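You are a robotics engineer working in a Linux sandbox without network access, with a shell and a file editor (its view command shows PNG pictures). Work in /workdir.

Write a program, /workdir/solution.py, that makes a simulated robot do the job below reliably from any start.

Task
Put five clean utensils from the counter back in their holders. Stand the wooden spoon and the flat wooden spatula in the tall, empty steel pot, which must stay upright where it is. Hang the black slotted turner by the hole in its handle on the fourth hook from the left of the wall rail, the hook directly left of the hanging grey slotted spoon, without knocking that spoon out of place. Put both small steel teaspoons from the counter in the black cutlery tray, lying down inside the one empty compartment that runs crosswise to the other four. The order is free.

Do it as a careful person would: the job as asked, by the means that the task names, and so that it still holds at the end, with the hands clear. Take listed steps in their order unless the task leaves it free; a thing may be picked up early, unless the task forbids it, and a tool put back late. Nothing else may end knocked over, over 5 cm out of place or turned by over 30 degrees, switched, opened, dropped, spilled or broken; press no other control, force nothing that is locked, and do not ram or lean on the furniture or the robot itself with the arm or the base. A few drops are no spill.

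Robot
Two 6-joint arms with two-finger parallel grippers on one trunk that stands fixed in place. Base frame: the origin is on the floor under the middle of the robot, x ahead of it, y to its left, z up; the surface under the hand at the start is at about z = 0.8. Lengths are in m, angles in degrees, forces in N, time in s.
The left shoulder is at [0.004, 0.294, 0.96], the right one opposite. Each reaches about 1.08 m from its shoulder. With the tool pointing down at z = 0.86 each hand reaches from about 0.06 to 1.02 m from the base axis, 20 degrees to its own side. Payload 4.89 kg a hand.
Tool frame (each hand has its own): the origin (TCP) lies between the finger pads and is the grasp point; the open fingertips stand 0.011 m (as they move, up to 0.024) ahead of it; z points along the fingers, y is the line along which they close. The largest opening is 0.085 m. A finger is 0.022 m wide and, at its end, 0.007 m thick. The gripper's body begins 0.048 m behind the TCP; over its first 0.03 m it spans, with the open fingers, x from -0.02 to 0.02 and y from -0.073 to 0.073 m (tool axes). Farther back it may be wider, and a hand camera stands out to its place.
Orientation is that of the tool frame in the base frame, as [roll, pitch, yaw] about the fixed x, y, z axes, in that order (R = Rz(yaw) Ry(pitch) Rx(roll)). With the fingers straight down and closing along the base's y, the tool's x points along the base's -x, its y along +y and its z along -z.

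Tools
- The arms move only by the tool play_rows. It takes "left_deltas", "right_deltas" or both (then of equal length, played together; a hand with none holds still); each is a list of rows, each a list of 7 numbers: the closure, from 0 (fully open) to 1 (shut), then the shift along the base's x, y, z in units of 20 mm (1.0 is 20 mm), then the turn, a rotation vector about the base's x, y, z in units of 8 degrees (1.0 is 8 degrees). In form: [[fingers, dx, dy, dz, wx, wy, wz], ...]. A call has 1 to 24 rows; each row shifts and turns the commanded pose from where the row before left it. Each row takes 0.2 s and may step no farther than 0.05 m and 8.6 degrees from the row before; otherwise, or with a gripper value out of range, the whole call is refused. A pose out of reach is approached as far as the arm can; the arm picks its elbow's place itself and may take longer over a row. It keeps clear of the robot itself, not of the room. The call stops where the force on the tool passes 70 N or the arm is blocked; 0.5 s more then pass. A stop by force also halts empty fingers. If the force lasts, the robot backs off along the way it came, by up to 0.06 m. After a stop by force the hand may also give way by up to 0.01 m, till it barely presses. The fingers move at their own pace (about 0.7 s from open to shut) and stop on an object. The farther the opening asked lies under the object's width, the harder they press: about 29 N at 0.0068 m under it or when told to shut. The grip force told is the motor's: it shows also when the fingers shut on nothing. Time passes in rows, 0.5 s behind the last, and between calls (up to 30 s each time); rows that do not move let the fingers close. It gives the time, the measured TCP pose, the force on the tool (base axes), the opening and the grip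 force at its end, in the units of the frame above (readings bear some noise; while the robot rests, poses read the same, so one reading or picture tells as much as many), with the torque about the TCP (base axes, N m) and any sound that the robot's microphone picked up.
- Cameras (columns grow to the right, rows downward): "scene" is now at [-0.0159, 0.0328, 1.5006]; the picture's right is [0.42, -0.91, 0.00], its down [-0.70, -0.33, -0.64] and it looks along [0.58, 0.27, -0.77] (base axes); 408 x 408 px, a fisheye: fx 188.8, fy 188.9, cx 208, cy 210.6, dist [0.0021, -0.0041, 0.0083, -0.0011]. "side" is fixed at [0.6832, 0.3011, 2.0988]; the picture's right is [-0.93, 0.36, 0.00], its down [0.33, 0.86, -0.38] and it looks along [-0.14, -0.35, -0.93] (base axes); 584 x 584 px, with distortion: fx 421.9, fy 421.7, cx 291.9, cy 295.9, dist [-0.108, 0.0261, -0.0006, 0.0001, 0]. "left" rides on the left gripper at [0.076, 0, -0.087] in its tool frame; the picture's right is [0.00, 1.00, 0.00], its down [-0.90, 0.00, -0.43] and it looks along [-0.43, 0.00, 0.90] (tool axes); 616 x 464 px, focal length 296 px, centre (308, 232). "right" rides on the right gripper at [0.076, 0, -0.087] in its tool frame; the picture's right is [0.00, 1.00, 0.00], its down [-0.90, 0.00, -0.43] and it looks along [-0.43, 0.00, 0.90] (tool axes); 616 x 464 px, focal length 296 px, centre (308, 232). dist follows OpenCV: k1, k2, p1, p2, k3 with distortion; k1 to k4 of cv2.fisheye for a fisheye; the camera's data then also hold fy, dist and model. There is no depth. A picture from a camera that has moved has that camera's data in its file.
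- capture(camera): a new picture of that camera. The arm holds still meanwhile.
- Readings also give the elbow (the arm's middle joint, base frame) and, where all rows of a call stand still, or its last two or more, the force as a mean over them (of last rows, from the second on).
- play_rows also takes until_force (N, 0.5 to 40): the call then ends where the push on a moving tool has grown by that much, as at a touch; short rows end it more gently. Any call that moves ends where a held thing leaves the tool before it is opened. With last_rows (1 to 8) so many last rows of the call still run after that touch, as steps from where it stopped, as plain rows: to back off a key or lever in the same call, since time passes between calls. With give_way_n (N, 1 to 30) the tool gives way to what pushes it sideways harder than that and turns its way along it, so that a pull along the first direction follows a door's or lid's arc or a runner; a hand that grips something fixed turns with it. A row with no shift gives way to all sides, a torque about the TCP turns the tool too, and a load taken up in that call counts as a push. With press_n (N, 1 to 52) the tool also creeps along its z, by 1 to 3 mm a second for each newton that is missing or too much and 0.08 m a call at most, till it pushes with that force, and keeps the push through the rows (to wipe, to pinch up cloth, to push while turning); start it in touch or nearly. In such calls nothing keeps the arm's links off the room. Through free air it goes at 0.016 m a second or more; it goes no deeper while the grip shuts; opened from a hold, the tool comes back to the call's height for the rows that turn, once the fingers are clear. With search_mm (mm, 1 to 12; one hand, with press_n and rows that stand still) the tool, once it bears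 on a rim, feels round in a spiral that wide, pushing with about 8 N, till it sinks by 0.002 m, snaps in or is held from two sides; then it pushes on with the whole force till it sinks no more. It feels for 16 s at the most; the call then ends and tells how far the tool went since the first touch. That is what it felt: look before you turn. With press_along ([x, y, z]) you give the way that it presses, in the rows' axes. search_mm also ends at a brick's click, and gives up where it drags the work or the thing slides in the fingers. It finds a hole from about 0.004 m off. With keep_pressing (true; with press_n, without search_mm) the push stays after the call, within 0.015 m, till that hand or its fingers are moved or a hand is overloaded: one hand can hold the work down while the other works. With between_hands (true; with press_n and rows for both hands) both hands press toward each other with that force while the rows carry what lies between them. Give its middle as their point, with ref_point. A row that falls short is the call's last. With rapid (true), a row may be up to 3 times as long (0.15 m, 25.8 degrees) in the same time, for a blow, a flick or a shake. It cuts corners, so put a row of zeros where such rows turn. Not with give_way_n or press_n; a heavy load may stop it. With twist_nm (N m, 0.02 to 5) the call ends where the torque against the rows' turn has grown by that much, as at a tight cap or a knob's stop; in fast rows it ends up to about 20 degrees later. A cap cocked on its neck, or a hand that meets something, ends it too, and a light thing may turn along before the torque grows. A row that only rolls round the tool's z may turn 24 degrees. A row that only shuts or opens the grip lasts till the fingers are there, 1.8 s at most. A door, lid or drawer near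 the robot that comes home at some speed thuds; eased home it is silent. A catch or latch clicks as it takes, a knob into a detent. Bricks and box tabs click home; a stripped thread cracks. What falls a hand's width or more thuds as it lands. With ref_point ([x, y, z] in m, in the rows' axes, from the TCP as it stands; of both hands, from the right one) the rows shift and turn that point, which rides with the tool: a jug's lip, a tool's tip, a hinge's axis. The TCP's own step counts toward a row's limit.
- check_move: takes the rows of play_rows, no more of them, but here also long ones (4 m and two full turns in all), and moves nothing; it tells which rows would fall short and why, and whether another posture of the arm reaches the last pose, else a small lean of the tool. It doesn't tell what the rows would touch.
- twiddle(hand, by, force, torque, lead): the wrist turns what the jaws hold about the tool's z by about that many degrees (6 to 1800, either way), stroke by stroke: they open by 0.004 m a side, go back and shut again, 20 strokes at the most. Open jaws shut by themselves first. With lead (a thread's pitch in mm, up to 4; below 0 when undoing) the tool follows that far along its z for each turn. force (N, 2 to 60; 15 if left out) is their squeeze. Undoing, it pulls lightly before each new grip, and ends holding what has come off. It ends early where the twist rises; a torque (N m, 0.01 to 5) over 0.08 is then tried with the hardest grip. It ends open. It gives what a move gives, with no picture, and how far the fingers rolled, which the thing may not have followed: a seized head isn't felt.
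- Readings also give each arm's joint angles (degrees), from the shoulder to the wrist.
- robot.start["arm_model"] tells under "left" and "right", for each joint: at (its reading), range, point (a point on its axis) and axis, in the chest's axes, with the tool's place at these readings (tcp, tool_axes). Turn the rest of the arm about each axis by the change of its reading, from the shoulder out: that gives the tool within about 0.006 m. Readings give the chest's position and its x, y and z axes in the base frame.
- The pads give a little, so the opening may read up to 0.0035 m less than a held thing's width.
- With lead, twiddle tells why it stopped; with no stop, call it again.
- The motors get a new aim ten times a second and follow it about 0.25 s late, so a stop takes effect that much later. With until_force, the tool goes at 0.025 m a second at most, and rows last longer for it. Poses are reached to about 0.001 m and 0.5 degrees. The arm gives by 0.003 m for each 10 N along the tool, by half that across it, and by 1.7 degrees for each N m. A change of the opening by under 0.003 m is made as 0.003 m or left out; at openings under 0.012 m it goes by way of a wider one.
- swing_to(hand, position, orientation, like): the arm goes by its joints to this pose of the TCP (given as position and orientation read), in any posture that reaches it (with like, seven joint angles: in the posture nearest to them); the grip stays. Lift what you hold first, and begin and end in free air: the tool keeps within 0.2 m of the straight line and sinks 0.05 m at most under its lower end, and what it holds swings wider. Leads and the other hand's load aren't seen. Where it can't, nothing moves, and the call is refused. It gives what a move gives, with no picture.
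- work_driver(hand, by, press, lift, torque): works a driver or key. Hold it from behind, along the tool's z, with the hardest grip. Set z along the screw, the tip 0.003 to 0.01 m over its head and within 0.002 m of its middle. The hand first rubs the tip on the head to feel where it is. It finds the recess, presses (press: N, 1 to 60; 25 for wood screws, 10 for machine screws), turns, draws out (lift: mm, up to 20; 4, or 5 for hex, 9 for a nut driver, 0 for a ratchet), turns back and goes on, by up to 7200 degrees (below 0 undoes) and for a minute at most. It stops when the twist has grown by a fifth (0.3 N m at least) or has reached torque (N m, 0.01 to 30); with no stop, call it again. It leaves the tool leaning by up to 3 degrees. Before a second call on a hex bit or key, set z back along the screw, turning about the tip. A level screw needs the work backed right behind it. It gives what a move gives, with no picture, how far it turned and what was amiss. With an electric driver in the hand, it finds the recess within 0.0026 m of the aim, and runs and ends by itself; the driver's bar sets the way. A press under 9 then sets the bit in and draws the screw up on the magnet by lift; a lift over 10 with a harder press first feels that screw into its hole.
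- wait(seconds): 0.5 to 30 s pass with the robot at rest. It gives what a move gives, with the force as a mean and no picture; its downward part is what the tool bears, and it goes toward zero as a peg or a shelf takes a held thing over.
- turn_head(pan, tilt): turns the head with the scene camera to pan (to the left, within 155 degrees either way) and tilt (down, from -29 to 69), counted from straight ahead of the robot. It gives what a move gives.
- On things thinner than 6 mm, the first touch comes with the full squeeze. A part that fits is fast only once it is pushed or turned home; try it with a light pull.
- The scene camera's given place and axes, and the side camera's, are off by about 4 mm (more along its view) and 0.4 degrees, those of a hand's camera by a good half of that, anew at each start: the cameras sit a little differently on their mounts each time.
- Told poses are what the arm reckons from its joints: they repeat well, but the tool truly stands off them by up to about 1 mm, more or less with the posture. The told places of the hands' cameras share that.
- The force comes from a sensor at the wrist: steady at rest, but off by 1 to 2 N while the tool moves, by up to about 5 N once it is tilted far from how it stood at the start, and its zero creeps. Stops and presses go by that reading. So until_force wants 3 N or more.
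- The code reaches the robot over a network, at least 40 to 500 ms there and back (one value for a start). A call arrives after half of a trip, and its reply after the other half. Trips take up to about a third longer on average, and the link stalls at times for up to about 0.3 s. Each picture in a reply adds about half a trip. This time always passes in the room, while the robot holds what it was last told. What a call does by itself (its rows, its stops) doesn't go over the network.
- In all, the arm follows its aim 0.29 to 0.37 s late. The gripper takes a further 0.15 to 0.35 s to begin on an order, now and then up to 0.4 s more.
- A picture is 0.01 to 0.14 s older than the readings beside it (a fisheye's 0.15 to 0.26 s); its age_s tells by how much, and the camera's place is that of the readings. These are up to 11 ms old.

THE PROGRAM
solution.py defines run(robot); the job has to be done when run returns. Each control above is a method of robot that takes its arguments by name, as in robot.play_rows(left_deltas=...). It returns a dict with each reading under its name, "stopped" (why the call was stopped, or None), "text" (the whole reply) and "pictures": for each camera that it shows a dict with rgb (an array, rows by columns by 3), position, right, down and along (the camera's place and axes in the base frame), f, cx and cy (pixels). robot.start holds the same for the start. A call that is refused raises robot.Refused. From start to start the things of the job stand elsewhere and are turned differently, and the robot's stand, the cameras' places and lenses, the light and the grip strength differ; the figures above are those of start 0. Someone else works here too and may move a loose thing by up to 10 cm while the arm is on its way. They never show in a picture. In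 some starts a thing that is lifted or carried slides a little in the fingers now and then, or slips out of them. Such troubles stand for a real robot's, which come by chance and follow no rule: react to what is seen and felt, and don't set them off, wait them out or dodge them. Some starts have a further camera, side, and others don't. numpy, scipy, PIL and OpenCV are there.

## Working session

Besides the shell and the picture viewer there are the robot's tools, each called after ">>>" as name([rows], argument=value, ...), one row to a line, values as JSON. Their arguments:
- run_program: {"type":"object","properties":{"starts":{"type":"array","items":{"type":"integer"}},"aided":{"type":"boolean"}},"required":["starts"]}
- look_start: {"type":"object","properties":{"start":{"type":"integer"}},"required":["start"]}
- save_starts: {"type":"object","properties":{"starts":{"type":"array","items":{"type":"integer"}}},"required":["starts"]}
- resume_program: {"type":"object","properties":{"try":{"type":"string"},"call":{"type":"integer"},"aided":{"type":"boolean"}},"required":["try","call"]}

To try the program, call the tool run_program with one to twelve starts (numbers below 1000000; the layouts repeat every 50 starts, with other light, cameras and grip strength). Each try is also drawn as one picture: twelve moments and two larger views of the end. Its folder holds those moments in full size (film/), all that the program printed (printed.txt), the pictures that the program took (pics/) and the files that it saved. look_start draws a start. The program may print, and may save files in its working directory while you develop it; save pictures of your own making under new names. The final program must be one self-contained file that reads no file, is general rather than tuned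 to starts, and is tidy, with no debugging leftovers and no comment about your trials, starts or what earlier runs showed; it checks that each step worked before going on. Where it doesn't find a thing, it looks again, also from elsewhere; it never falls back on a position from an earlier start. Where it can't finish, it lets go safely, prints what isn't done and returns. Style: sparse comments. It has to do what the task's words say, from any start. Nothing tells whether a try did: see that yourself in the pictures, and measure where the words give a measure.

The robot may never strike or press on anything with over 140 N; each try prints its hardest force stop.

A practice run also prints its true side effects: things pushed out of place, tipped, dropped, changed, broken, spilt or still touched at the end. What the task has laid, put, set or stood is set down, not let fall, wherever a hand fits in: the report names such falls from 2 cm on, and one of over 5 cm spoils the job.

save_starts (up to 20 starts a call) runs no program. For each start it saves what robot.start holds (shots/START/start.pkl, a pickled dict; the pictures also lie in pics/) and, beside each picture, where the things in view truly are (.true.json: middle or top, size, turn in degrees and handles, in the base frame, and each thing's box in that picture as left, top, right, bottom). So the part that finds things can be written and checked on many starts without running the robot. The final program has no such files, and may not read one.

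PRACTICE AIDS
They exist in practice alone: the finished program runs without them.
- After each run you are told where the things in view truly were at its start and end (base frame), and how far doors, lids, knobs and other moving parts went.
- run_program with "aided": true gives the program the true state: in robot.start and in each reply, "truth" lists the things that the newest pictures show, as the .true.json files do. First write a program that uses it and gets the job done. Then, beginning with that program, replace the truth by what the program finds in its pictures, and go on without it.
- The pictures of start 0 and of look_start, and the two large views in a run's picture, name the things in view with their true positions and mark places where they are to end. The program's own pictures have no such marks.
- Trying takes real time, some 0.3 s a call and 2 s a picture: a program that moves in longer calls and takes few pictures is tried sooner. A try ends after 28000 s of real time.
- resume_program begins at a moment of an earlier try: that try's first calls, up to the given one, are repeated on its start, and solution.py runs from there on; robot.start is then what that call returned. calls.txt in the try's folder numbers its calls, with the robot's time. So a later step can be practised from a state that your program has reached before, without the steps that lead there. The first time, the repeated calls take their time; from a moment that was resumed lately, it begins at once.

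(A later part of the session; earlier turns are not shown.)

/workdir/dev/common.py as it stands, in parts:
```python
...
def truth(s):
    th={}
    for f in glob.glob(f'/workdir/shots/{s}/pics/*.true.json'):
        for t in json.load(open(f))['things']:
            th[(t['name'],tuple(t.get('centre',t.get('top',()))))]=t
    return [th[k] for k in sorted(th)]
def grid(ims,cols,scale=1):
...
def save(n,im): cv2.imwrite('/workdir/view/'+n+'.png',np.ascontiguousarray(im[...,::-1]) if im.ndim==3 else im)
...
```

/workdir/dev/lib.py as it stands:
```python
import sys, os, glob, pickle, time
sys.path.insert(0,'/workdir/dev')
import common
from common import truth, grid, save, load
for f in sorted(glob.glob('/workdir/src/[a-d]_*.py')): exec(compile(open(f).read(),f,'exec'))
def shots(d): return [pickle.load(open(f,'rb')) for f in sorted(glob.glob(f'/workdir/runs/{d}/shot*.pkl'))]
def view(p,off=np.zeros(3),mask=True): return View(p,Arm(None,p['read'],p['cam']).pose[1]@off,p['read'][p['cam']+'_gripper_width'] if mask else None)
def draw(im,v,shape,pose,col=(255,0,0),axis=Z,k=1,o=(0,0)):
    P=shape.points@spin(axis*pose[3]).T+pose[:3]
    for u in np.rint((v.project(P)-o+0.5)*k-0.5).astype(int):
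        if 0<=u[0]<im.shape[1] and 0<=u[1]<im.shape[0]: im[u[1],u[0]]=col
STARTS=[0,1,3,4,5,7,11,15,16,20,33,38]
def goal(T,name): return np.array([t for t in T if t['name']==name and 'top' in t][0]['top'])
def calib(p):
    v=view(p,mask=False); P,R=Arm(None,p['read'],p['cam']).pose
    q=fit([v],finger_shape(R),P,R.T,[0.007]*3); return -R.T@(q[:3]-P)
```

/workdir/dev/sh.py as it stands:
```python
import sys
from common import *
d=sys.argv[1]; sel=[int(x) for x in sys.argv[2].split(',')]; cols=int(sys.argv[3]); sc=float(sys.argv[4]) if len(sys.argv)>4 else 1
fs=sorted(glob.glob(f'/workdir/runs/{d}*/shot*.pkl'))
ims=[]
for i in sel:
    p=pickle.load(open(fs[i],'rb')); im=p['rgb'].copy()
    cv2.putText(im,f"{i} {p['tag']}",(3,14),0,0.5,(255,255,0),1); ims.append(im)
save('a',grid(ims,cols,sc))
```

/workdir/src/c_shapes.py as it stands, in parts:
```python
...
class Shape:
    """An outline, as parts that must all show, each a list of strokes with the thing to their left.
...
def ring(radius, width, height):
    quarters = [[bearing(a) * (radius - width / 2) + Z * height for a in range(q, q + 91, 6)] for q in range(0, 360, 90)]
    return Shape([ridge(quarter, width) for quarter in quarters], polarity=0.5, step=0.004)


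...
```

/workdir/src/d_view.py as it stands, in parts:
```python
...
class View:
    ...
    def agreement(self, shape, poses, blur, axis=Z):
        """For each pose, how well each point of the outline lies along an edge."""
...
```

```bash
cd /workdir; cat src/e1.py; cat dev/v8.py dev/v9.py dev/v10.py; cat dev/path.py; cat dev/base1.py
```

```text
def run(robot):
    rd = dict(robot.start)
    L, Rt = Arm(robot, rd, 'left'), Arm(robot, rd, 'right')
    spoons = true(rd, 'teaspoon'); tray = np.array(true(rd, 'cutlery tray')[0]['top'])
    pot = np.array(true(rd, 'oil pot')[0]['top'])
    woods = [true(rd, n)[0] for n in ('wooden spatula', 'wooden spoon')]
    L.move([0.45, 0.45, 1.25], tool(180))
    a = Rt
    for t, end in zip(sorted(spoons, key=lambda t: t['centre'][1]), (180, 0)):
        c = np.array(t['centre']); yaw = t['yaw']
        g = c - 0.019 * bearing(yaw); g[2] = 0.8
        R = tool(yaw)
        a.closure = 1 - 0.03 / 0.085
        a.move(g + Z * 0.2, R); shot(robot, rd, 'right', 'hover')
        a.move(g + Z * 0.07); shot(robot, rd, 'right', 'pre')
        a.move(g + Z * 0.031, pace=0.5)
        print(a.feel(-Z * 0.015)); show(a, 'touch')
        a.shift(Z * 0.002); a.grip(0); show(a, 'grip')
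        a.shift(Z * 0.1, pace=0.5); show(a, 'up'); shot(robot, rd, 'right', 'held')
        print(true(rd, 'teaspoon'))
        goal = tray + bearing(end) * (0.047 - 0.019)
        a.shift(Z * 0.07)
        a.move([*goal[:2], 0.95], tool(end + 5)); shot(robot, rd, 'right', 'over')
        a.move([*goal[:2], 0.86], pace=0.5)
        print(a.feel(-Z * 0.04)); show(a, 'down'); shot(robot, rd, 'right', 'down')
        a.shift(Z * 0.004); a.grip(0.014); show(a, 'open')
        a.shift(Z * 0.15, pace=0.5); shot(robot, rd, 'right', 'after')
    for t, lean in zip(woods, (65, -25)):
        c = np.array(t['centre']); yaw = t['yaw']; u = bearing(yaw)
        g = c - 0.065 * u; g[2] = 0.8
        R = tool(yaw, 20)
        a.closure = 1 - 0.04 / 0.085
        a.move(g + Z * 0.22, R, via=[(np.r_[a.pose[0][:2], 1.15], a.pose[1])]); shot(robot, rd, 'right', 'hover')
        g = g + 0.0055 * Z - R @ [0.004, 0, 0.018]
        a.move(g + Z * 0.05); shot(robot, rd, 'right', 'pre')
        a.move(g + Z * 0.01, pace=0.5)
        print(a.feel(-Z * 0.02)); show(a, 'touch')
        a.shift(Z * 0.0025); a.grip(0); show(a, 'grip')
        p, R = a.pose
        foot = R.T @ (np.r_[c[:2], 0.805] + 0.15 * u - p)
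        a.shift(Z * 0.1, pace=0.5); show(a, 'up'); shot(robot, rd, 'right', 'held')
        tilt = 20
        R = tool(180 + lean, -(90 - tilt - 20))
        base = pot + bearing(lean) * 0.008
        a.move(pot + Z * 0.15 - R @ foot, R, via=[(a.pose[0] + Z * 0.15, a.pose[1])]); show(a, 'over'); shot(robot, rd, 'right', 'over')
        L.move(*cam_pose(pot + [0.0, 0.25, 0.36], pot + Z * 0.08, -Z)); shot(robot, rd, 'left', 'over')
        ax = unit(R @ [-np.cos(np.radians(20)), 0, -np.sin(np.radians(20))])
        base = pot + bearing(lean) * 0.002
        a.move(base + ax * 0.11 - R @ foot, pace=0.5)
        a.move(base + ax * 0.02 - R @ foot, pace=0.3); show(a, 'in')
        print(a.feel(-Z * 0.03, 3)); show(a, 'down'); shot(robot, rd, 'left', 'down'); shot(robot, rd, 'right', 'down')
        a.grip(0.02); a.grip(0.04); shot(robot, rd, 'left', 'open')
        a.shift(-R[:, 2] * 0.1, pace=0.5); shot(robot, rd, 'left', 'after'); print(true(rd, t['name']))
        a.rest(10); shot(robot, rd, 'left', 'later'); print(true(rd, t['name']))
        L.move([0.45, 0.45, 1.25], tool(180))
from lib import *
ims=[]
for s,k in ((0,4),(1,5),(15,5)):
    p=shots(f'008_start{s}')[k]; v=view(p); a=Arm(None,p['read'],p['cam']); P,R=a.pose
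    print(np.round(R.T@(v.origin-P),4),np.round(v.axes@R,4).tolist(),a.width)
    im=cv2.resize((255*(p['rgb'][270:430,110:510]/255.)**0.6).astype(np.uint8),None,fx=3,fy=3,interpolation=cv2.INTER_CUBIC)
    for sy in (1,-1):
        for q in [(.011,.0425,.011),(-.011,.0425,.011),(-.011,.0425,-.0265),(.011,.0495,.011),(.011,.0425,-.0265),(.011,.0555,0.003),(.011,.0555,-.02)]:
            u=(v.project(P+R@(np.array(q)*[1,sy,1]))-[110,270]+0.5)*3
            cv2.circle(im,(int(u[0]),int(u[1])),2,(255,0,0),-1)
    ims.append(im[:400])
save('a',grid(ims[:2],1))
from lib import *
np.set_printoptions(precision=1,suppress=True,linewidth=200)
D=[];E=[];ims=[]
for s in STARTS:
    S=shots(f'008_start{s}'); T=truth(s)
    for k,side in enumerate(('left','right')):
        p=S[4+k]; v=view(p,mask=False); P,R=Arm(None,p['read'],side).pose
        sh=finger_shape(R); q=fit([v],sh,P,R.T,[0.007]*3); d=-R.T@(q[:3]-P)
        # independent estimate from things with known places
        items=[]
        for pp in (S[k],S[k+2]):
            w=view(pp)
            for t in T:
                shp={'teaspoon':TEASPOON,'turner':TURNER,'wooden spoon':SPOON,'wooden spatula':SPATULA}.get(t['name'])
                if shp: items.append((w,shp,np.array([*t['centre'][:2],0.8,t['yaw']])))
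            items.append((w,POT,np.r_[goal(T,'oil pot')[:2],0.8,0])); items.append((w,TRAY,np.r_[goal(T,'cutlery tray')[:2]-[0,.138],0.8,0]))
        A=[];b=[]
        for w,shp,pose in items:
            if w.parts(shp,pose)[1].min()<0.7: continue
            f=w.settle(shp,pose,0.008)
            if w.score(shp,f)<0.5: continue
            r=(pose[:3]+[0,0,shp.points[:,2].mean()]-w.origin); r/=-r[2]
            A+=[[1,0,r[0]],[0,1,r[1]]]; b+=list(pose[:2]-f[:2])
        e=np.linalg.lstsq(np.array(A),np.array(b),rcond=None)[0]; res=np.std(np.array(A)@e-b)
        e=tool(180).T@e
        print(s,side,d*1000,round(v.score(sh,q),2),'| things',e*1000,len(b)//2,round(res*1000,1)); D.append(d);E.append(e)
        if len(ims)<2:
            im=cv2.resize((255*(p['rgb'][270:400,110:510]/255.)**0.6).astype(np.uint8),None,fx=3,fy=3,interpolation=cv2.INTER_CUBIC); draw(im,v,sh,q,k=3,o=(110,270)); ims.append(im)
D=np.array(D)*1000;E=np.array(E)*1000
print('mean',D.mean(0),E.mean(0),'sd',D.std(0),E.std(0),'diff sd',(D-E).std(0))
save('a',grid(ims[:1],1))
from lib import *
np.set_printoptions(precision=1,suppress=True,linewidth=200)
HANG=spin(Y*90)@spin(X*180)
ims=[]
for s in STARTS:
    S=shots(f'008_start{s}'); T=truth(s); t0=time.time()
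    V=[view(p,calib(p)) for p in S[4:6]][::-1]
    seat=goal(T,'fourth utensil rail hook'); tip=seat+[-0.014,0,0.0175]
    sh=Shape([sides(np.array(TURNER_BODY[0])-[-155,0,0,8.5])],'grey',-1.0,0.006,HANG)
    q=fit(V,sh,(0.91,-0.12,1.4),[2*X,Y,2*Z],[0.05,0.22,0.05])
    sh=handle_shape(HANG,X); q=fit(V,sh,q,[X,Y,Z])
    hs=hook_shape(unit(q[:3]+Y*0.093-V[0].origin))
    h=fit(V,hs,q[:3]+[-0.014,0.093,0.024],[X,Y,Z],[0.008,0.04,0.008])
    print(s,(q[:3]-seat)*1000,[round(v.score(sh,q),2) for v in V],(h[:3]-tip)*1000,[round(v.score(hs,h),2) for v in V],round(time.time()-t0,1))
    if s in (0,15):
      for p,v in zip(S[4:6][::-1],V):
        o=np.rint(v.project(tip)).astype(int)-[90,70]
        im=cv2.resize(p['rgb'][o[1]:o[1]+110,o[0]:o[0]+120],None,fx=2.5,fy=2.5,interpolation=cv2.INTER_CUBIC); draw(im,v,sh,q,k=2.5,o=o); draw(im,v,hs,h,k=2.5,o=o); ims.append(im)
S=shots('005_start0')+shots('006_start0'); tip=np.array([0.873,-0.057,1.4225]); im2=[]
for i in (5,6,8,9,10,11,12,13,14,15,16,17,19):
    p=S[i]; v=view(p); P,Rt=Arm(None,p['read'],'right').pose
    R=Rt@tool(180,-15).T@spin(Z*180); H=P+Rt@[-0.092,0,0.0445]
    if i==19: R=spin(Y*90)@spin(X*180); H=np.array([0.887,-0.057,1.402])
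    if i==5: hs=hook_shape(unit(tip-v.origin)); h=fit([v],hs,tip,[X,Z],[0.008]*2); print('hook',(h[:3]-tip)*1000,v.parts(hs,h)[0]*100)
    if i==6: h2=fit([v],hs,tip,[X,Z],[0.008]*2); print('hook',(h2[:3]-tip)*1000,v.parts(hs,h2)[0]*100)
    sh=handle_shape(R,unit(H-v.origin),89,'fine'); q=fit([v],sh,H,[X,Z,turning(0.06)],[0.01]*3,Y)
    print(i,(q[:3]-H)*1000,round(q[3],1),round(v.score(sh,q,Y),2),(q[:3]-h[:3])*1000)
    if i in (6,10,13):
        o=np.rint(v.project(tip)).astype(int)-[45,40]
        im=cv2.resize(p['rgb'][o[1]:o[1]+80,o[0]:o[0]+90],None,fx=4.44,fy=4.44,interpolation=cv2.INTER_CUBIC); draw(im,v,sh,q,k=4.44,o=o,axis=Y); draw(im,v,hs,h,k=4.44,o=o); im2.append(im[::-1,::-1])
save('a',np.vstack([grid(ims,4),grid(im2,3)]))
import numpy as np
# wire centre line relative to the prong tip, mm
def wire():
    pts=[np.array([0,0.])]; ang=np.radians(-84)
    for s in np.arange(0,45,0.25):
        if 12.5<s: ang=min(ang+0.25/7.0,0)
        pts.append(pts[-1]+0.25*np.array([np.cos(ang),np.sin(ang)]))
    return np.array(pts)
W=wire()
def clear(c,beta,L=11,t=14,d=3.5):
    b=np.radians(beta); u=np.array([np.sin(b),np.cos(b)]); n=np.array([-np.cos(b),np.sin(b)])
    q=W[:140]-c; a=q@u; h=q@n
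    dx=L/2-np.abs(a); dy=np.abs(h)-t/2
    dist=np.where(dy<0,dx,np.where(dx>0,np.hypot(dx,dy),dy))
    dist=np.where((a>15),9,dist)
    return dist.min()-d/2
if __name__=='__main__':
  print(W[::16].round(1).tolist())
  for bmax in (70,62,55):
    print('bmax',bmax)
    for s in range(0,30,3):
        i=int(s*4); p=W[i]; tg=W[i+1]-W[i]; nr=np.array([-tg[1],tg[0]])/0.25
        best=max((clear(p+o*nr,b),b,o) for b in range(0,bmax+1) for o in np.arange(-4,4,0.1))
        print(s,np.round(p+best[2]*nr,1),best[1],round(best[0],2))
import numpy as np, cv2, pickle, time
from scipy.spatial.transform import Rotation as Rot
X, Y, Z = np.eye(3)
def rot(axis, deg):
    return Rot.from_rotvec(np.radians(deg) * np.asarray(axis, float) / np.linalg.norm(axis)).as_matrix()
def tool(heading, pitch=0.0):
    return rot(Z, heading) @ rot(Y, -pitch) @ np.diag([1., -1., -1.])
def unit(v): return np.asarray(v,float)/np.linalg.norm(v)
def cam_pose(eye, target, top):
    a = unit(np.subtract(target, eye)); up = unit(top - a * (a @ top))
    c, s = 0.9025, 0.4308
    x = c * up - s * a; z = s * up + c * a
    R = np.column_stack([x, np.cross(z, x), z])
    return np.asarray(eye) - R @ [0.076, 0, -0.087], R

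class Bot:
    def __init__(s, robot, closure=None):
        s.r = robot; s.last = dict(robot.start); s.closure = closure or {'left': 0., 'right': 0.}; s.n = 0
        s.aim = {h: s.pose(h) for h in ('left', 'right')}
    def pose(s, h):
        return np.array(s.last[h + '_position']), Rot.from_euler('xyz', s.last[h + '_orientation'], degrees=True).as_matrix()
    def poses(s, h, poses, **k):
        for i in range(0, len(poses), 24):
            rows = []; p0, R0 = s.aim[h]
            for p, R in poses[i:i + 24]:
                rows.append([float(x) for x in (s.closure[h], *((p - p0) / 0.02), *(Rot.from_matrix(R @ R0.T).as_rotvec(degrees=True) / 8))]); p0, R0 = p, R
            r = s.r.play_rows(**{h + '_deltas': rows}, **k); s.last.update(r)
            s.aim[h] = p0, R0
            p, R = s.pose(h)
            if r['stopped'] or np.linalg.norm(p - p0) > 0.006 or Rot.from_matrix(R @ R0.T).magnitude() > 0.04:
                print('STOP', r['stopped'], np.round(p - p0, 4)); s.aim[h] = p, R
                break
        return r
    def move(s, h, p, R=None, speed=1.0, **k):
        p0, R0 = s.aim[h]
        R = R0 if R is None else R
        d = np.asarray(p) - p0; w = Rot.from_matrix(R @ R0.T).as_rotvec(degrees=True)
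        n = int(np.ceil(max(np.linalg.norm(d) / 0.045, np.linalg.norm(w) / 8.0, 1e-6) / speed))
        ts = list(np.arange(1, n + 1) / n) + ([] if k else [1, 1])
        return s.poses(h, [(p0 + d * t, Rot.from_rotvec(w * t, degrees=True).as_matrix() @ R0) for t in ts], **k)
    def grip(s, h, c):
        s.closure[h] = c
        return s.poses(h, [s.aim[h]])
    def wait(s, t=0.5):
        s.last.update(s.r.wait(seconds=t))
    def shot(s, cam, tag=''):
        r = s.r.capture(camera=cam); s.last.update(r)
        p = dict(r['pictures'][cam]); p['tag'] = tag; p['cam'] = cam
        p['read'] = {k: v for k, v in s.last.items() if k != 'pictures'}
        with open(f'shot{s.n:03d}_{tag}.pkl', 'wb') as f: pickle.dump(p, f)
        s.n += 1
        return p
    def show(s, h, tag=''):
        print(tag, s.last['clock'], s.last[h + '_position'], s.last[h + '_orientation'], np.round(s.last[h + '_joint angles']).astype(int), 'F', s.last[h + '_contact_force'], 'T', s.last[h + '_torque'], 'w', s.last[h+'_gripper_width'], s.last[h+'_gripper_force'])
    def true(s, name):
        return [t for t in s.last['truth']['things'] if t['name'] == name] if isinstance(s.last['truth'], dict) else [t for t in s.last['truth'] if t['name'] == name]
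```

View /workdir/start0/pics/000_side.png

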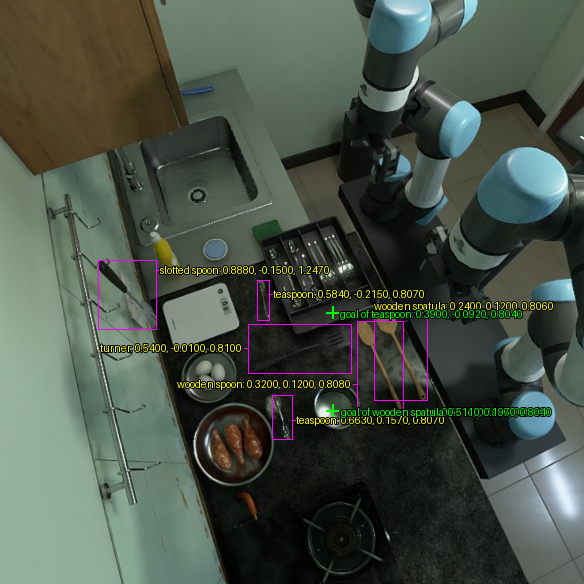

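```bash
cd /workdir/dev; cat common.py | head -60; python3 sh.py 008_start0 0,1,2,3 2 1; python3 - <<'E'
import sys; sys.path.insert(0,'/workdir/dev')
from lib import *
print(sorted(os.listdir('/workdir/shots'),key=int))
for t in truth(0): print(t)
E
```

```text
import pickle, json, glob, numpy as np, os, cv2
def load(s):
    return pickle.load(open(f'/workdir/shots/{s}/start.pkl','rb'))
def truth(s):
    th={}
    for f in glob.glob(f'/workdir/shots/{s}/pics/*.true.json'):
        for t in json.load(open(f))['things']:
            th[(t['name'],tuple(t.get('centre',t.get('top',()))))]=t
    return [th[k] for k in sorted(th)]
def grid(ims,cols,scale=1):
    h=max(i.shape[0] for i in ims); w=max(i.shape[1] for i in ims)
    rows=(len(ims)+cols-1)//cols
    o=np.zeros((rows*h,cols*w,3),np.uint8)
    for k,i in enumerate(ims):
        if i.ndim==2: i=np.dstack([i]*3)
        o[k//cols*h:k//cols*h+i.shape[0],k%cols*w:k%cols*w+i.shape[1]]=i
    if scale!=1: o=cv2.resize(o,None,fx=scale,fy=scale,interpolation=cv2.INTER_CUBIC if scale>1 else cv2.INTER_AREA)
    return o
def save(n,im): cv2.imwrite('/workdir/view/'+n+'.png',np.ascontiguousarray(im[...,::-1]) if im.ndim==3 else im)
def shots(d):
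    return [pickle.load(open(f,'rb')) for f in sorted(glob.glob(f'/workdir/runs/{d}*/shot*.pkl'))]
def project(p,P):
    d=np.asarray(P,float)-p['position']
    z=d@p['along']
    return np.stack([p['cx']+p['f']*(d@p['right'])/z,p['cy']+p['f']*(d@p['down'])/z],-1)
def ray(p,uv):
    uv=np.asarray(uv,float)
    d=p['along']+((uv[...,0:1]-p['cx'])*p['right']+(uv[...,1:2]-p['cy'])*p['down'])/p['f']
    return d/np.linalg.norm(d,axis=-1,keepdims=True)
def rect(p,o,a,b,na,nb,res,interp=cv2.INTER_CUBIC):
    i,j=np.meshgrid(np.arange(na),np.arange(nb))
    P=np.asarray(o,float)+i[...,None]*res*np.asarray(a,float)+j[...,None]*res*np.asarray(b,float)
    uv=(project(p,P)-0.5).astype(np.float32)
    return cv2.remap(p['rgb'],uv[...,0],uv[...,1],interp)
def gridlines(im,step,col=(255,0,0)):
    im=im.copy()
    im[::step,::3]=col; im[::3,::step]=col
    return im
def ray_any(p,uv):
    K=np.array([[p['f'],0,p['cx']],[0,p.get('fy',p['f']),p['cy']],[0,0,1.]])
    pt=np.array(uv,float).reshape(-1,1,2)
    if p.get('model')=='fisheye': n=cv2.fisheye.undistortPoints(pt,K,np.array(p['dist'],float))
    elif 'dist' in p: n=cv2.undistortPoints(pt,K,np.array(p['dist'],float))
    else: n=cv2.undistortPoints(pt,K,None)
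    n=n.reshape(2); d=p['along']+n[0]*p['right']+n[1]*p['down']; return d/np.linalg.norm(d)
def tri(obs):
    A=np.zeros((3,3)); b=np.zeros(3)
    for p,uv in obs:
        d=ray_any(p,uv); Q=np.eye(3)-np.outer(d,d); A+=Q; b+=Q@p['position']
    return np.linalg.solve(A,b)
['0', '1', '2', '3', '4', '5', '6', '7', '8', '9', '10', '11', '12', '13', '14', '15', '16', '17', '18', '19', '20', '21', '22', '23', '24', '25', '26', '27', '28', '29', '30', '31', '32', '33', '34', '35', '36', '37', '38', '39']
{'name': 'cutlery tray', 'top': [0.39, -0.092, 0.804], 'size': [0.262, 0.056], 'yaw': 0.0}
{'name': 'fourth utensil rail hook', 'top': [0.887, -0.057, 1.405], 'size': [0.008, 0.015], 'yaw': -90.0}
{'name': 'oil pot', 'top': [0.511, 0.197, 0.804], 'size': [0.085, 0.085], 'yaw': -5.0}
{'name': 'slotted spoon', 'centre': [0.888, -0.15, 1.247], 'size': [0.324, 0.066, 0.023], 'yaw': 173.0, 'tilt': 92, 'foot_top_z': [1.085, 1.41], 'handles': [[0.889, -0.15, 1.351]], 'box': [158, 381, 193, 435]}
{'name': 'teaspoon', 'centre': [0.584, -0.215, 0.807], 'size': [0.14, 0.029, 0.014], 'yaw': -100.0, 'tilt': 0, 'foot_top_z': [0.8, 0.814], 'handles': [[0.587, -0.196, 0.807]], 'box': [153, 207, 206, 219]}
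{'name': 'teaspoon', 'centre': [0.663, 0.157, 0.807], 'size': [0.14, 0.029, 0.014], 'yaw': 89.0, 'tilt': 0, 'foot_top_z': [0.8, 0.814], 'handles': [[0.663, 0.138, 0.807]], 'box': [291, 236, 340, 245]}
{'name': 'turner', 'centre': [0.54, -0.01, 0.81], 'size': [0.327, 0.077, 0.019], 'yaw': -180.0, 'tilt': 0, 'foot_top_z': [0.8, 0.819], 'handles': [[0.645, -0.01, 0.809]], 'box': [232, 135, 265, 254]}
{'name': 'wooden spatula', 'centre': [0.24, 0.12, 0.806], 'size': [0.297, 0.057, 0.011], 'yaw': -90.0, 'tilt': 0, 'foot_top_z': [0.8, 0.811], 'handles': [[0.24, 0.181, 0.806]], 'box': [234, 56, 369, 85]}
{'name': 'wooden spoon', 'centre': [0.32, 0.12, 0.808], 'size': [0.299, 0.048, 0.016], 'yaw': -90.0, 'tilt': 0, 'foot_top_z': [0.8, 0.816], 'handles': [[0.32, 0.179, 0.806]], 'box': [237, 98, 365, 121]}
```

View /workdir/view/a.png

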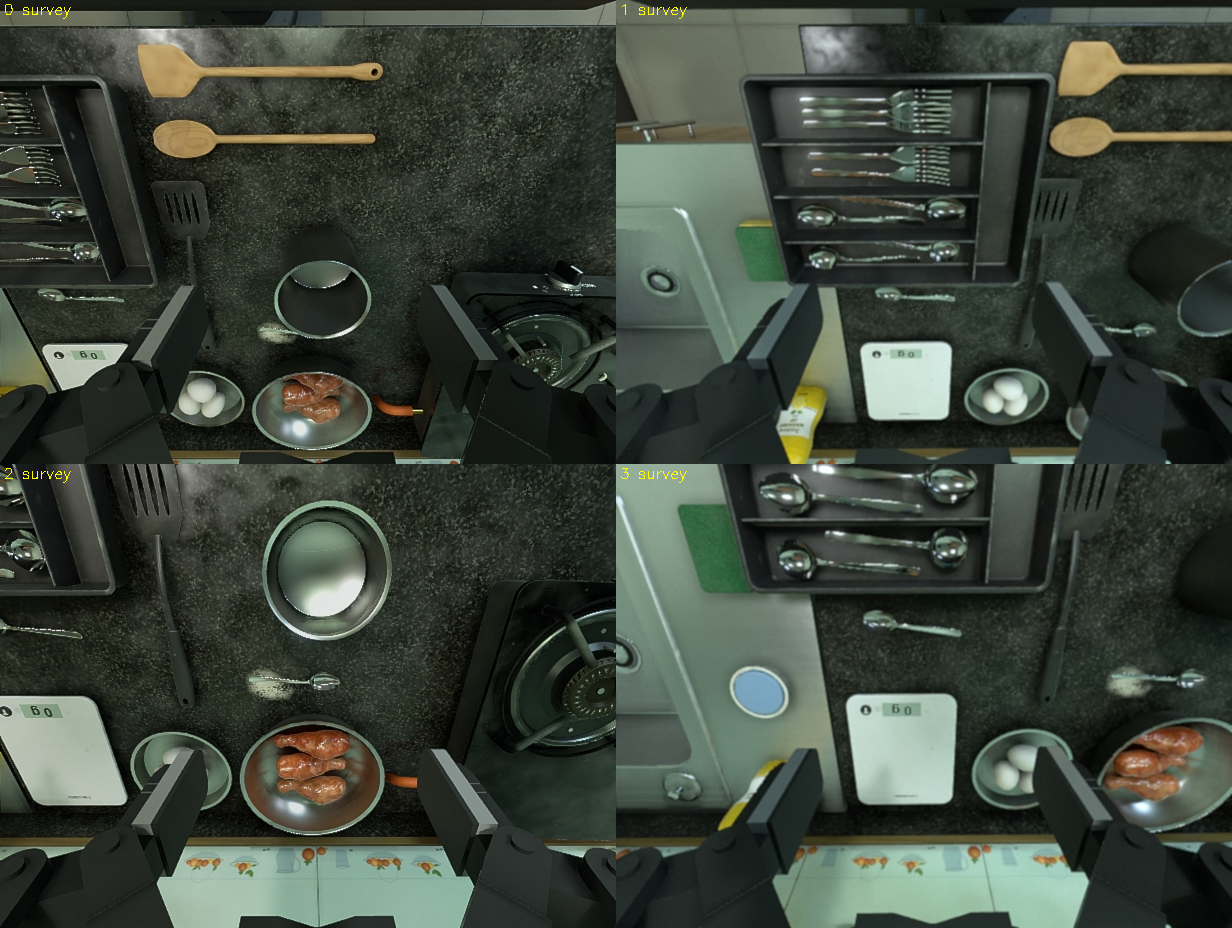

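```bash
cd /workdir/dev; python3 - <<'E'
import sys; sys.path.insert(0,'/workdir/dev')
from lib import *
for s in range(40):
    T=truth(s); g=lambda n:[t for t in T if t['name']==n]
    hook=np.array(g('fourth utensil rail hook')[0]['top']) if g('fourth utensil rail hook') else np.array([0.887,-0.057,0])
    o=hook[:2]-[0.887,-0.057]
    f=lambda t:'(%.2f %.2f %d)'%(*(np.array(t.get('centre',t.get('top'))[:2])-o),t['yaw'])
    print(s,np.round(o,2),'pot',*map(f,g('oil pot')),'tea',*map(f,g('teaspoon')),'tu',*map(f,g('turner')),'sp',*map(f,g('wooden spoon')),*map(f,g('wooden spatula')),'tray',*map(f,g('cutlery tray')))
E
```

```text
0 [0. 0.] pot (0.51 0.20 -5) tea (0.58 -0.21 -100) (0.66 0.16 89) tu (0.54 -0.01 -180) sp (0.32 0.12 -90) (0.24 0.12 -90) tray (0.39 -0.09 0)
1 [0.05 0.05] pot (0.47 0.22 -40) tea (0.50 0.08 -180) (0.58 -0.26 -95) tu (0.54 -0.01 -180) sp (0.34 0.22 -89) (0.24 0.12 -90) tray (0.39 -0.23 0) (0.39 -0.09 0)
2 [0. 0.] pot (0.55 0.22 5) tea (0.57 0.10 170) (0.60 -0.15 93) tu (0.54 -0.01 -180) sp (0.32 0.12 -90) (0.23 0.17 84) tray (0.39 -0.23 0) (0.39 -0.09 0)
3 [ 0.05 -0.05] pot (0.51 0.21 152) tea (0.50 0.08 -180) (0.57 -0.17 90) tu (0.54 -0.01 -180) sp (0.32 0.18 -93) (0.24 0.12 -90) tray (0.39 -0.09 0)
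4 [0. 0.] pot (0.50 0.28 -160) tea (0.47 0.11 0) (0.61 -0.16 110) tu (0.52 0.03 177) sp (0.32 0.12 -90) (0.24 0.12 -90) tray (0.39 -0.09 0)
5 [ 0.   -0.05] pot (0.54 0.24 88) tea (0.48 0.11 -29) (0.57 -0.26 92) tu (0.54 -0.01 180) sp (0.32 0.12 -90) (0.24 0.12 -90) tray (0.39 -0.09 0)
6 [0. 0.] pot (0.45 0.27 101) tea (0.52 0.11 126) (0.64 -0.24 -76) tu (0.54 -0.01 180) sp (0.32 0.12 -90) (0.24 0.12 -90) tray (0.39 -0.09 0)
7 [0.   0.05] pot (0.50 0.27 12) tea (0.59 -0.17 78) (0.65 0.16 -102) tu (0.54 -0.01 -180) sp (0.32 0.12 -90) (0.24 0.12 -90) tray (0.39 -0.23 0) (0.39 -0.09 0)
8 [0. 0.] pot (0.45 0.23 105) tea (0.57 0.09 23) (0.60 -0.22 -110) tu (0.54 -0.01 180) sp (0.32 0.12 -90) (0.24 0.12 -90) tray (0.39 -0.09 0)
9 [0.05 0.  ] pot (0.45 0.25 -136) tea (0.56 0.11 -175) (0.62 -0.26 -121) tu (0.54 -0.01 180) sp (0.32 0.12 -90) (0.24 0.12 -90) tray (0.39 -0.09 0)
10 [0.05 0.  ] pot (0.51 0.27 21) tea (0.46 0.10 42) (0.59 -0.20 -103) tu (0.54 -0.01 -180) sp (0.32 0.12 -90) (0.23 0.25 -81) tray (0.39 -0.23 0) (0.39 -0.09 0)
11 [0.05 0.  ] pot (0.51 0.21 -102) tea (0.63 -0.27 83) (0.64 0.24 103) tu (0.54 -0.01 -180) sp (0.36 0.21 -102) (0.24 0.12 -90) tray (0.39 -0.09 0)
12 [0.05 0.05] pot (0.46 0.22 -167) tea (0.50 0.06 180) (0.60 -0.30 -67) tu (0.54 -0.01 -180) sp (0.32 0.12 -90) (0.24 0.22 91) tray (0.39 -0.23 0) (0.39 -0.09 0)
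13 [ 0.05 -0.05] pot (0.45 0.20 42) tea (0.50 0.08 180) (0.59 -0.29 92) tu (0.54 -0.01 180) sp (0.32 0.12 -90) (0.24 0.12 -90) tray (0.39 -0.09 0)
14 [0.   0.05] pot (0.52 0.19 -5) tea (0.50 0.08 180) (0.60 -0.17 -68) tu (0.54 -0.01 180) sp (0.32 0.12 -90) (0.23 0.21 -96) tray (0.39 -0.09 0)
15 [0.   0.05] pot (0.47 0.25 -112) tea (0.45 0.07 -8) (0.64 -0.12 5) tu (0.54 -0.01 -180) sp (0.32 0.12 -90) (0.24 0.12 -90) tray (0.39 -0.23 0) (0.39 -0.09 0)
16 [0.05 0.  ] pot (0.58 0.20 -87) tea (0.44 0.29 -68) (0.61 -0.24 46) tu (0.54 -0.01 -180) sp (0.33 0.15 -94) (0.24 0.12 -90) tray (0.39 -0.09 0)
17 [ 0.   -0.05] pot (0.46 0.28 16) tea (0.59 -0.26 -69) (0.65 0.18 -71) tu (0.54 -0.01 180) sp (0.32 0.12 -90) (0.24 0.12 -90) tray (0.39 -0.09 0)
18 [ 0.   -0.05] pot (0.54 0.25 -26) tea (0.52 0.11 -179) (0.60 -0.17 79) tu (0.54 -0.01 -180) sp (0.32 0.12 -90) (0.24 0.16 89) tray (0.39 -0.09 0)
19 [0. 0.] pot (0.57 0.26 22) tea (0.54 0.09 -168) (0.65 -0.23 97) tu (0.54 -0.01 -180) sp (0.32 0.12 -90) (0.24 0.12 -90) tray (0.39 -0.09 0)
20 [0. 0.] pot (0.57 0.27 -36) tea (0.55 0.09 -160) (0.66 -0.10 -12) tu (0.54 -0.01 180) sp (0.35 0.21 -83) (0.24 0.21 80) tray (0.39 -0.09 0)
21 [0. 0.] pot (0.45 0.26 -24) tea (0.43 0.12 5) (0.60 -0.13 -102) tu (0.54 -0.01 -180) sp (0.32 0.12 -90) (0.23 0.12 91) tray (0.39 -0.09 0)
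22 [0.05 0.05] pot (0.57 0.27 -142) tea (0.61 0.11 -9) (0.61 -0.20 -95) tu (0.54 -0.01 -180) sp (0.32 0.12 -90) (0.23 0.22 90) tray (0.39 -0.23 0) (0.39 -0.09 0)
23 [0.   0.05] pot (0.46 0.24 -124) tea (0.59 -0.23 108) (0.60 0.09 170) tu (0.54 -0.01 -180) sp (0.32 0.12 -90) (0.24 0.12 -90) tray (0.39 -0.23 0) (0.39 -0.09 0)
24 [ 0.05 -0.05] pot (0.57 0.27 150) tea (0.45 0.18 94) (0.58 -0.23 -84) tu (0.54 -0.01 -180) sp (0.32 0.12 -90) (0.24 0.12 -90) tray (0.39 -0.09 0)
25 [0.   0.05] pot (0.56 0.25 60) tea (0.47 0.12 171) (0.65 -0.28 91) tu (0.54 -0.01 -180) sp (0.32 0.12 -90) (0.24 0.12 -90) tray (0.39 -0.23 0) (0.39 -0.09 0)
26 [ 0.   -0.05] pot (0.48 0.27 -147) tea (0.59 0.12 -144) (0.60 -0.25 -56) tu (0.54 -0.01 180) sp (0.32 0.12 -90) (0.24 0.12 -90) tray (0.39 -0.09 0)
27 [0.05 0.  ] pot (0.55 0.27 -42) tea (0.49 0.11 -172) (0.59 -0.15 67) tu (0.54 -0.01 180) sp (0.32 0.12 -90) (0.24 0.17 94) tray (0.39 -0.09 0)
28 [ 0.   -0.05] pot (0.47 0.22 -160) tea (0.60 0.10 -172) (0.62 -0.24 92) tu (0.54 -0.01 180) sp (0.32 0.12 -90) (0.23 0.15 95) tray (0.39 -0.09 0)
29 [0. 0.] pot (0.51 0.24 129) tea (0.50 0.08 180) (0.65 -0.21 88) tu (0.54 -0.01 180) sp (0.32 0.12 -90) (0.24 0.12 -90) tray (0.39 -0.09 0)
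30 [0. 0.] pot (0.59 0.28 -164) tea (0.51 0.11 179) (0.62 -0.21 -125) tu (0.54 -0.01 -180) sp (0.32 0.12 -90) (0.24 0.12 -90) tray (0.39 -0.23 0) (0.39 -0.09 0)
31 [0.05 0.  ] pot (0.60 0.19 23) tea (0.50 0.08 180) (0.58 -0.22 80) tu (0.54 -0.01 180) sp (0.32 0.12 -90) (0.24 0.14 -84) tray (0.39 -0.09 0)
32 [0.   0.05] pot (0.55 0.24 122) tea (0.56 0.08 175) (0.59 -0.23 110) tu (0.54 -0.01 180) sp (0.32 0.12 -90) (0.24 0.12 -90) tray (0.39 -0.09 0)
33 [ 0.   -0.05] pot (0.59 0.21 73) tea (0.45 0.25 96) (0.58 -0.20 95) tu (0.54 -0.01 180) sp (0.32 0.12 -90) (0.24 0.12 -90) tray (0.39 -0.09 0)
34 [ 0.05 -0.05] pot (0.54 0.26 -164) tea (0.48 0.09 166) (0.62 -0.23 -104) tu (0.54 -0.01 180) sp (0.32 0.12 -90) (0.24 0.22 -87) tray (0.39 -0.09 0)
35 [ 0.   -0.05] pot (0.51 0.20 -45) tea (0.48 0.06 176) (0.62 -0.26 60) tu (0.54 -0.01 180) sp (0.32 0.12 -90) (0.24 0.12 -90) tray (0.39 -0.09 0)
36 [0. 0.] pot (0.48 0.26 38) tea (0.61 0.09 -164) (0.62 -0.15 -115) tu (0.54 -0.01 -180) sp (0.32 0.12 -90) (0.24 0.14 97) tray (0.39 -0.23 0) (0.39 -0.09 0)
37 [0. 0.] pot (0.56 0.24 85) tea (0.49 0.09 8) (0.61 -0.22 79) tu (0.54 -0.01 180) sp (0.32 0.12 -90) (0.24 0.12 -90) tray (0.39 -0.09 0)
38 [ 0.05 -0.05] pot (0.50 0.17 -1) tea (0.50 0.08 -180) (0.63 -0.23 92) tu (0.54 -0.01 -180) sp (0.32 0.12 -90) (0.24 0.12 -90) tray (0.39 -0.09 0)
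39 [0. 0.] pot (0.57 0.24 115) tea (0.53 0.08 -11) (0.62 -0.25 -62) tu (0.54 -0.01 180) sp (0.32 0.12 -90) (0.24 0.12 -90) tray (0.39 -0.09 0)
```

```bash
cd /workdir/dev; cat > m1.py <<'E'
from lib import *
from scipy.optimize import minimize
np.set_printoptions(precision=3,suppress=True,linewidth=200)
def slab(a,b,h): return Shape([[[(-a+12,-b,h),(a-12,-b,h)]],[[(a,-b+12,h),(a,b-12,h)]],[[(a-12,b,h),(-a+12,b,h)]],[[(-a,b-12,h),(-a,-b+12,h)]]],polarity=1.0,step=0.004)
ims=[]
for s in (0,4,20,1):
    S=shots(f'008_start{s}'); T=truth(s); o=goal(T,'fourth utensil rail hook')[:2]-[0.887,-0.057]
    offs=[calib(S[4]),calib(S[5])]; V=[view(p,offs[i%2]) for i,p in enumerate(S[:4])]
    best=[]
    for h in range(30,75,5):
        for r in range(58,80,2):
            sh=ring(r,4,h); q=fit(V,sh,(0.80+o[0],-0.045+o[1],0.8),[X,Y],[0.02,0.02])
            best.append((sum(v.agreement(sh,q[None],1.0).mean() for v in V),h,r,q[:2]-o))
    best.sort(key=lambda b:-b[0]); print(s,'egg',best[:2])
    _,h,r,q=best[0]; egg=(ring(r,4,h),np.r_[q+o,0.8,0])
    best=[]
    for h in range(10,35,5):
        for a in range(84,104,4):
          for b in range(64,80,3):
            sh=slab(a,b,h); q=fit(V,sh,(0.775+o[0],-0.23+o[1],0.8),[X,Y],[0.02,0.02])
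            best.append((sum(v.agreement(sh,q[None],1.0).mean() for v in V),h,a,b,q[:2]-o))
    best.sort(key=lambda b:-b[0]); print(s,'scale',best[:2])
    if s==0:
        _,h,a,b,q=best[0]
        for k in (1,3):
            im=S[k]['rgb'].copy(); draw(im,V[k],*egg); draw(im,V[k],slab(a,b,h),np.r_[q+o,0.8,0]); ims.append(im[180:])
save('a',grid(ims,2))
for p in shots('005_start0')[:8]: print(p['tag'],p['cam'],p['read']['left_gripper_width'],p['read']['left_position'],p['read']['right_position'],p['read']['right_orientation'])
for p in shots('008_start0')[4:]: print(p['tag'],p['cam'],p['read'][p['cam']+'_position'],p['read'][p['cam']+'_orientation'])
print([p['tag'] for p in shots('012_start0')])
E
time python3 m1.py
```

```text
0 egg [(np.float64(1.0587230519277384), 40, 78, array([ 0.816, -0.027])), (np.float64(1.0457644182260226), 35, 78, array([ 0.816, -0.032]))]
0 scale [(np.float64(1.5549765085402765), 15, 100, 67, array([ 0.788, -0.216])), (np.float64(1.5503518623019565), 20, 100, 67, array([ 0.784, -0.215]))]
4 egg [(np.float64(1.0975790196209114), 30, 78, array([ 0.817, -0.034])), (np.float64(0.9928798871418075), 30, 76, array([ 0.815, -0.033]))]
4 scale [(np.float64(1.6111672270956823), 15, 100, 67, array([ 0.784, -0.217])), (np.float64(1.6002251379469783), 10, 100, 67, array([ 0.788, -0.218]))]
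20 egg [(np.float64(1.1874222951809972), 30, 78, array([ 0.818, -0.034])), (np.float64(1.0771663892427403), 30, 76, array([ 0.817, -0.033]))]
20 scale [(np.float64(1.6483580863665948), 15, 100, 67, array([ 0.784, -0.217])), (np.float64(1.6001617274357178), 10, 100, 67, array([ 0.788, -0.219]))]
1 egg [(np.float64(0.9756605058791501), 30, 78, array([ 0.821, -0.041])), (np.float64(0.9537793450596895), 30, 64, array([ 0.823, -0.055]))]
1 scale [(np.float64(1.6488535405560156), 30, 92, 79, array([ 0.801, -0.235])), (np.float64(1.5673603280101052), 30, 96, 79, array([ 0.768, -0.235]))]
pre right 0.0851 [0.3998, 0.3502, 1.2002] [0.595, -0.011, 0.8338] [180.0, 14.9, 179.9]
gripped right 0.0851 [0.3997, 0.3502, 1.2002] [0.5949, -0.0113, 0.8266] [180.0, 14.9, 179.9]
lifted right 0.0851 [0.3997, 0.3502, 1.2002] [0.5949, -0.011, 0.9263] [180.0, 15.0, 179.9]
side left 0.0851 [0.6903, -0.0209, 1.1629] [0.6005, -0.0593, 1.1502] [180.0, 15.0, 179.9]
hover right 0.0851 [0.6601, 0.1895, 1.2712] [0.749, -0.0554, 1.4082] [-179.7, 44.8, -179.8]
hover left 0.0851 [0.8279, 0.0307, 1.4412] [0.7491, -0.0557, 1.4081] [-179.7, 44.8, -179.8]
rail left [0.5799, 0.1192, 1.3601] [179.8, 79.9, 180.0]
rail right [0.5797, -0.1704, 1.3598] [179.1, 79.9, 179.2]
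['tea', 'side', 'over', 'down', 'after', 'side', 'over', 'down', 'after']
real	0m13.339s
user	0m12.712s
sys	0m0.338s
```

View /workdir/view/a.png

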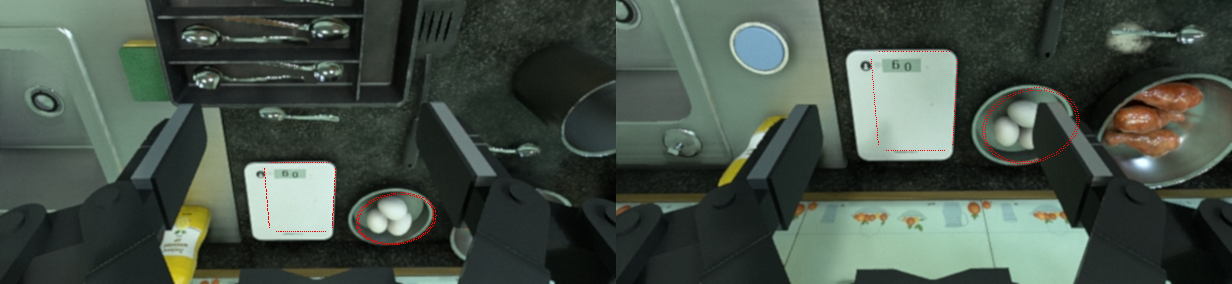

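```bash
cd /workdir/dev; sed -i 's/for h in range(30,75,5)/for h in range(20,60,5)/; s/for r in range(58,80,2)/for r in range(76,96,2)/; s/(0.80+o\[0\],-0.045+o\[1\]/(0.81+o[0],-0.04+o[1]/; s/for a in range(84,104,4)/for a in range(104,124,3)/; s/for b in range(64,80,3)/for b in range(78,92,2)/; s/(0.775+o\[0\],-0.23/(0.79+o[0],-0.235/; /^for p in/d; /^print(\[p/d' m1.py; python3 m1.py
```

```text
0 egg [(np.float64(1.778130083379033), 30, 84, array([ 0.825, -0.034])), (np.float64(1.6953283031596285), 35, 84, array([ 0.822, -0.034]))]
0 scale [(np.float64(2.41915364917147), 15, 113, 88, array([ 0.8  , -0.236])), (np.float64(2.410922775202656), 15, 113, 86, array([ 0.8  , -0.236]))]
4 egg [(np.float64(1.9521404339024524), 25, 84, array([ 0.826, -0.035])), (np.float64(1.843603006717991), 25, 82, array([ 0.825, -0.036]))]
4 scale [(np.float64(2.4542941657773736), 15, 110, 86, array([ 0.794, -0.236])), (np.float64(2.450874368707618), 10, 113, 86, array([ 0.799, -0.238]))]
20 egg [(np.float64(1.997149890184778), 25, 84, array([ 0.827, -0.037])), (np.float64(1.9569466072883968), 30, 84, array([ 0.824, -0.037]))]
20 scale [(np.float64(2.5143999536824353), 15, 110, 86, array([ 0.793, -0.236])), (np.float64(2.4577542601906317), 15, 110, 84, array([ 0.793, -0.237]))]
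1 egg [(np.float64(1.7021470076313514), 25, 82, array([ 0.827, -0.035])), (np.float64(1.5961852415352438), 30, 84, array([ 0.821, -0.035]))]
1 scale [(np.float64(2.5049294116020135), 15, 113, 88, array([ 0.797, -0.234])), (np.float64(2.4988555885685706), 15, 113, 86, array([ 0.797, -0.235]))]
```

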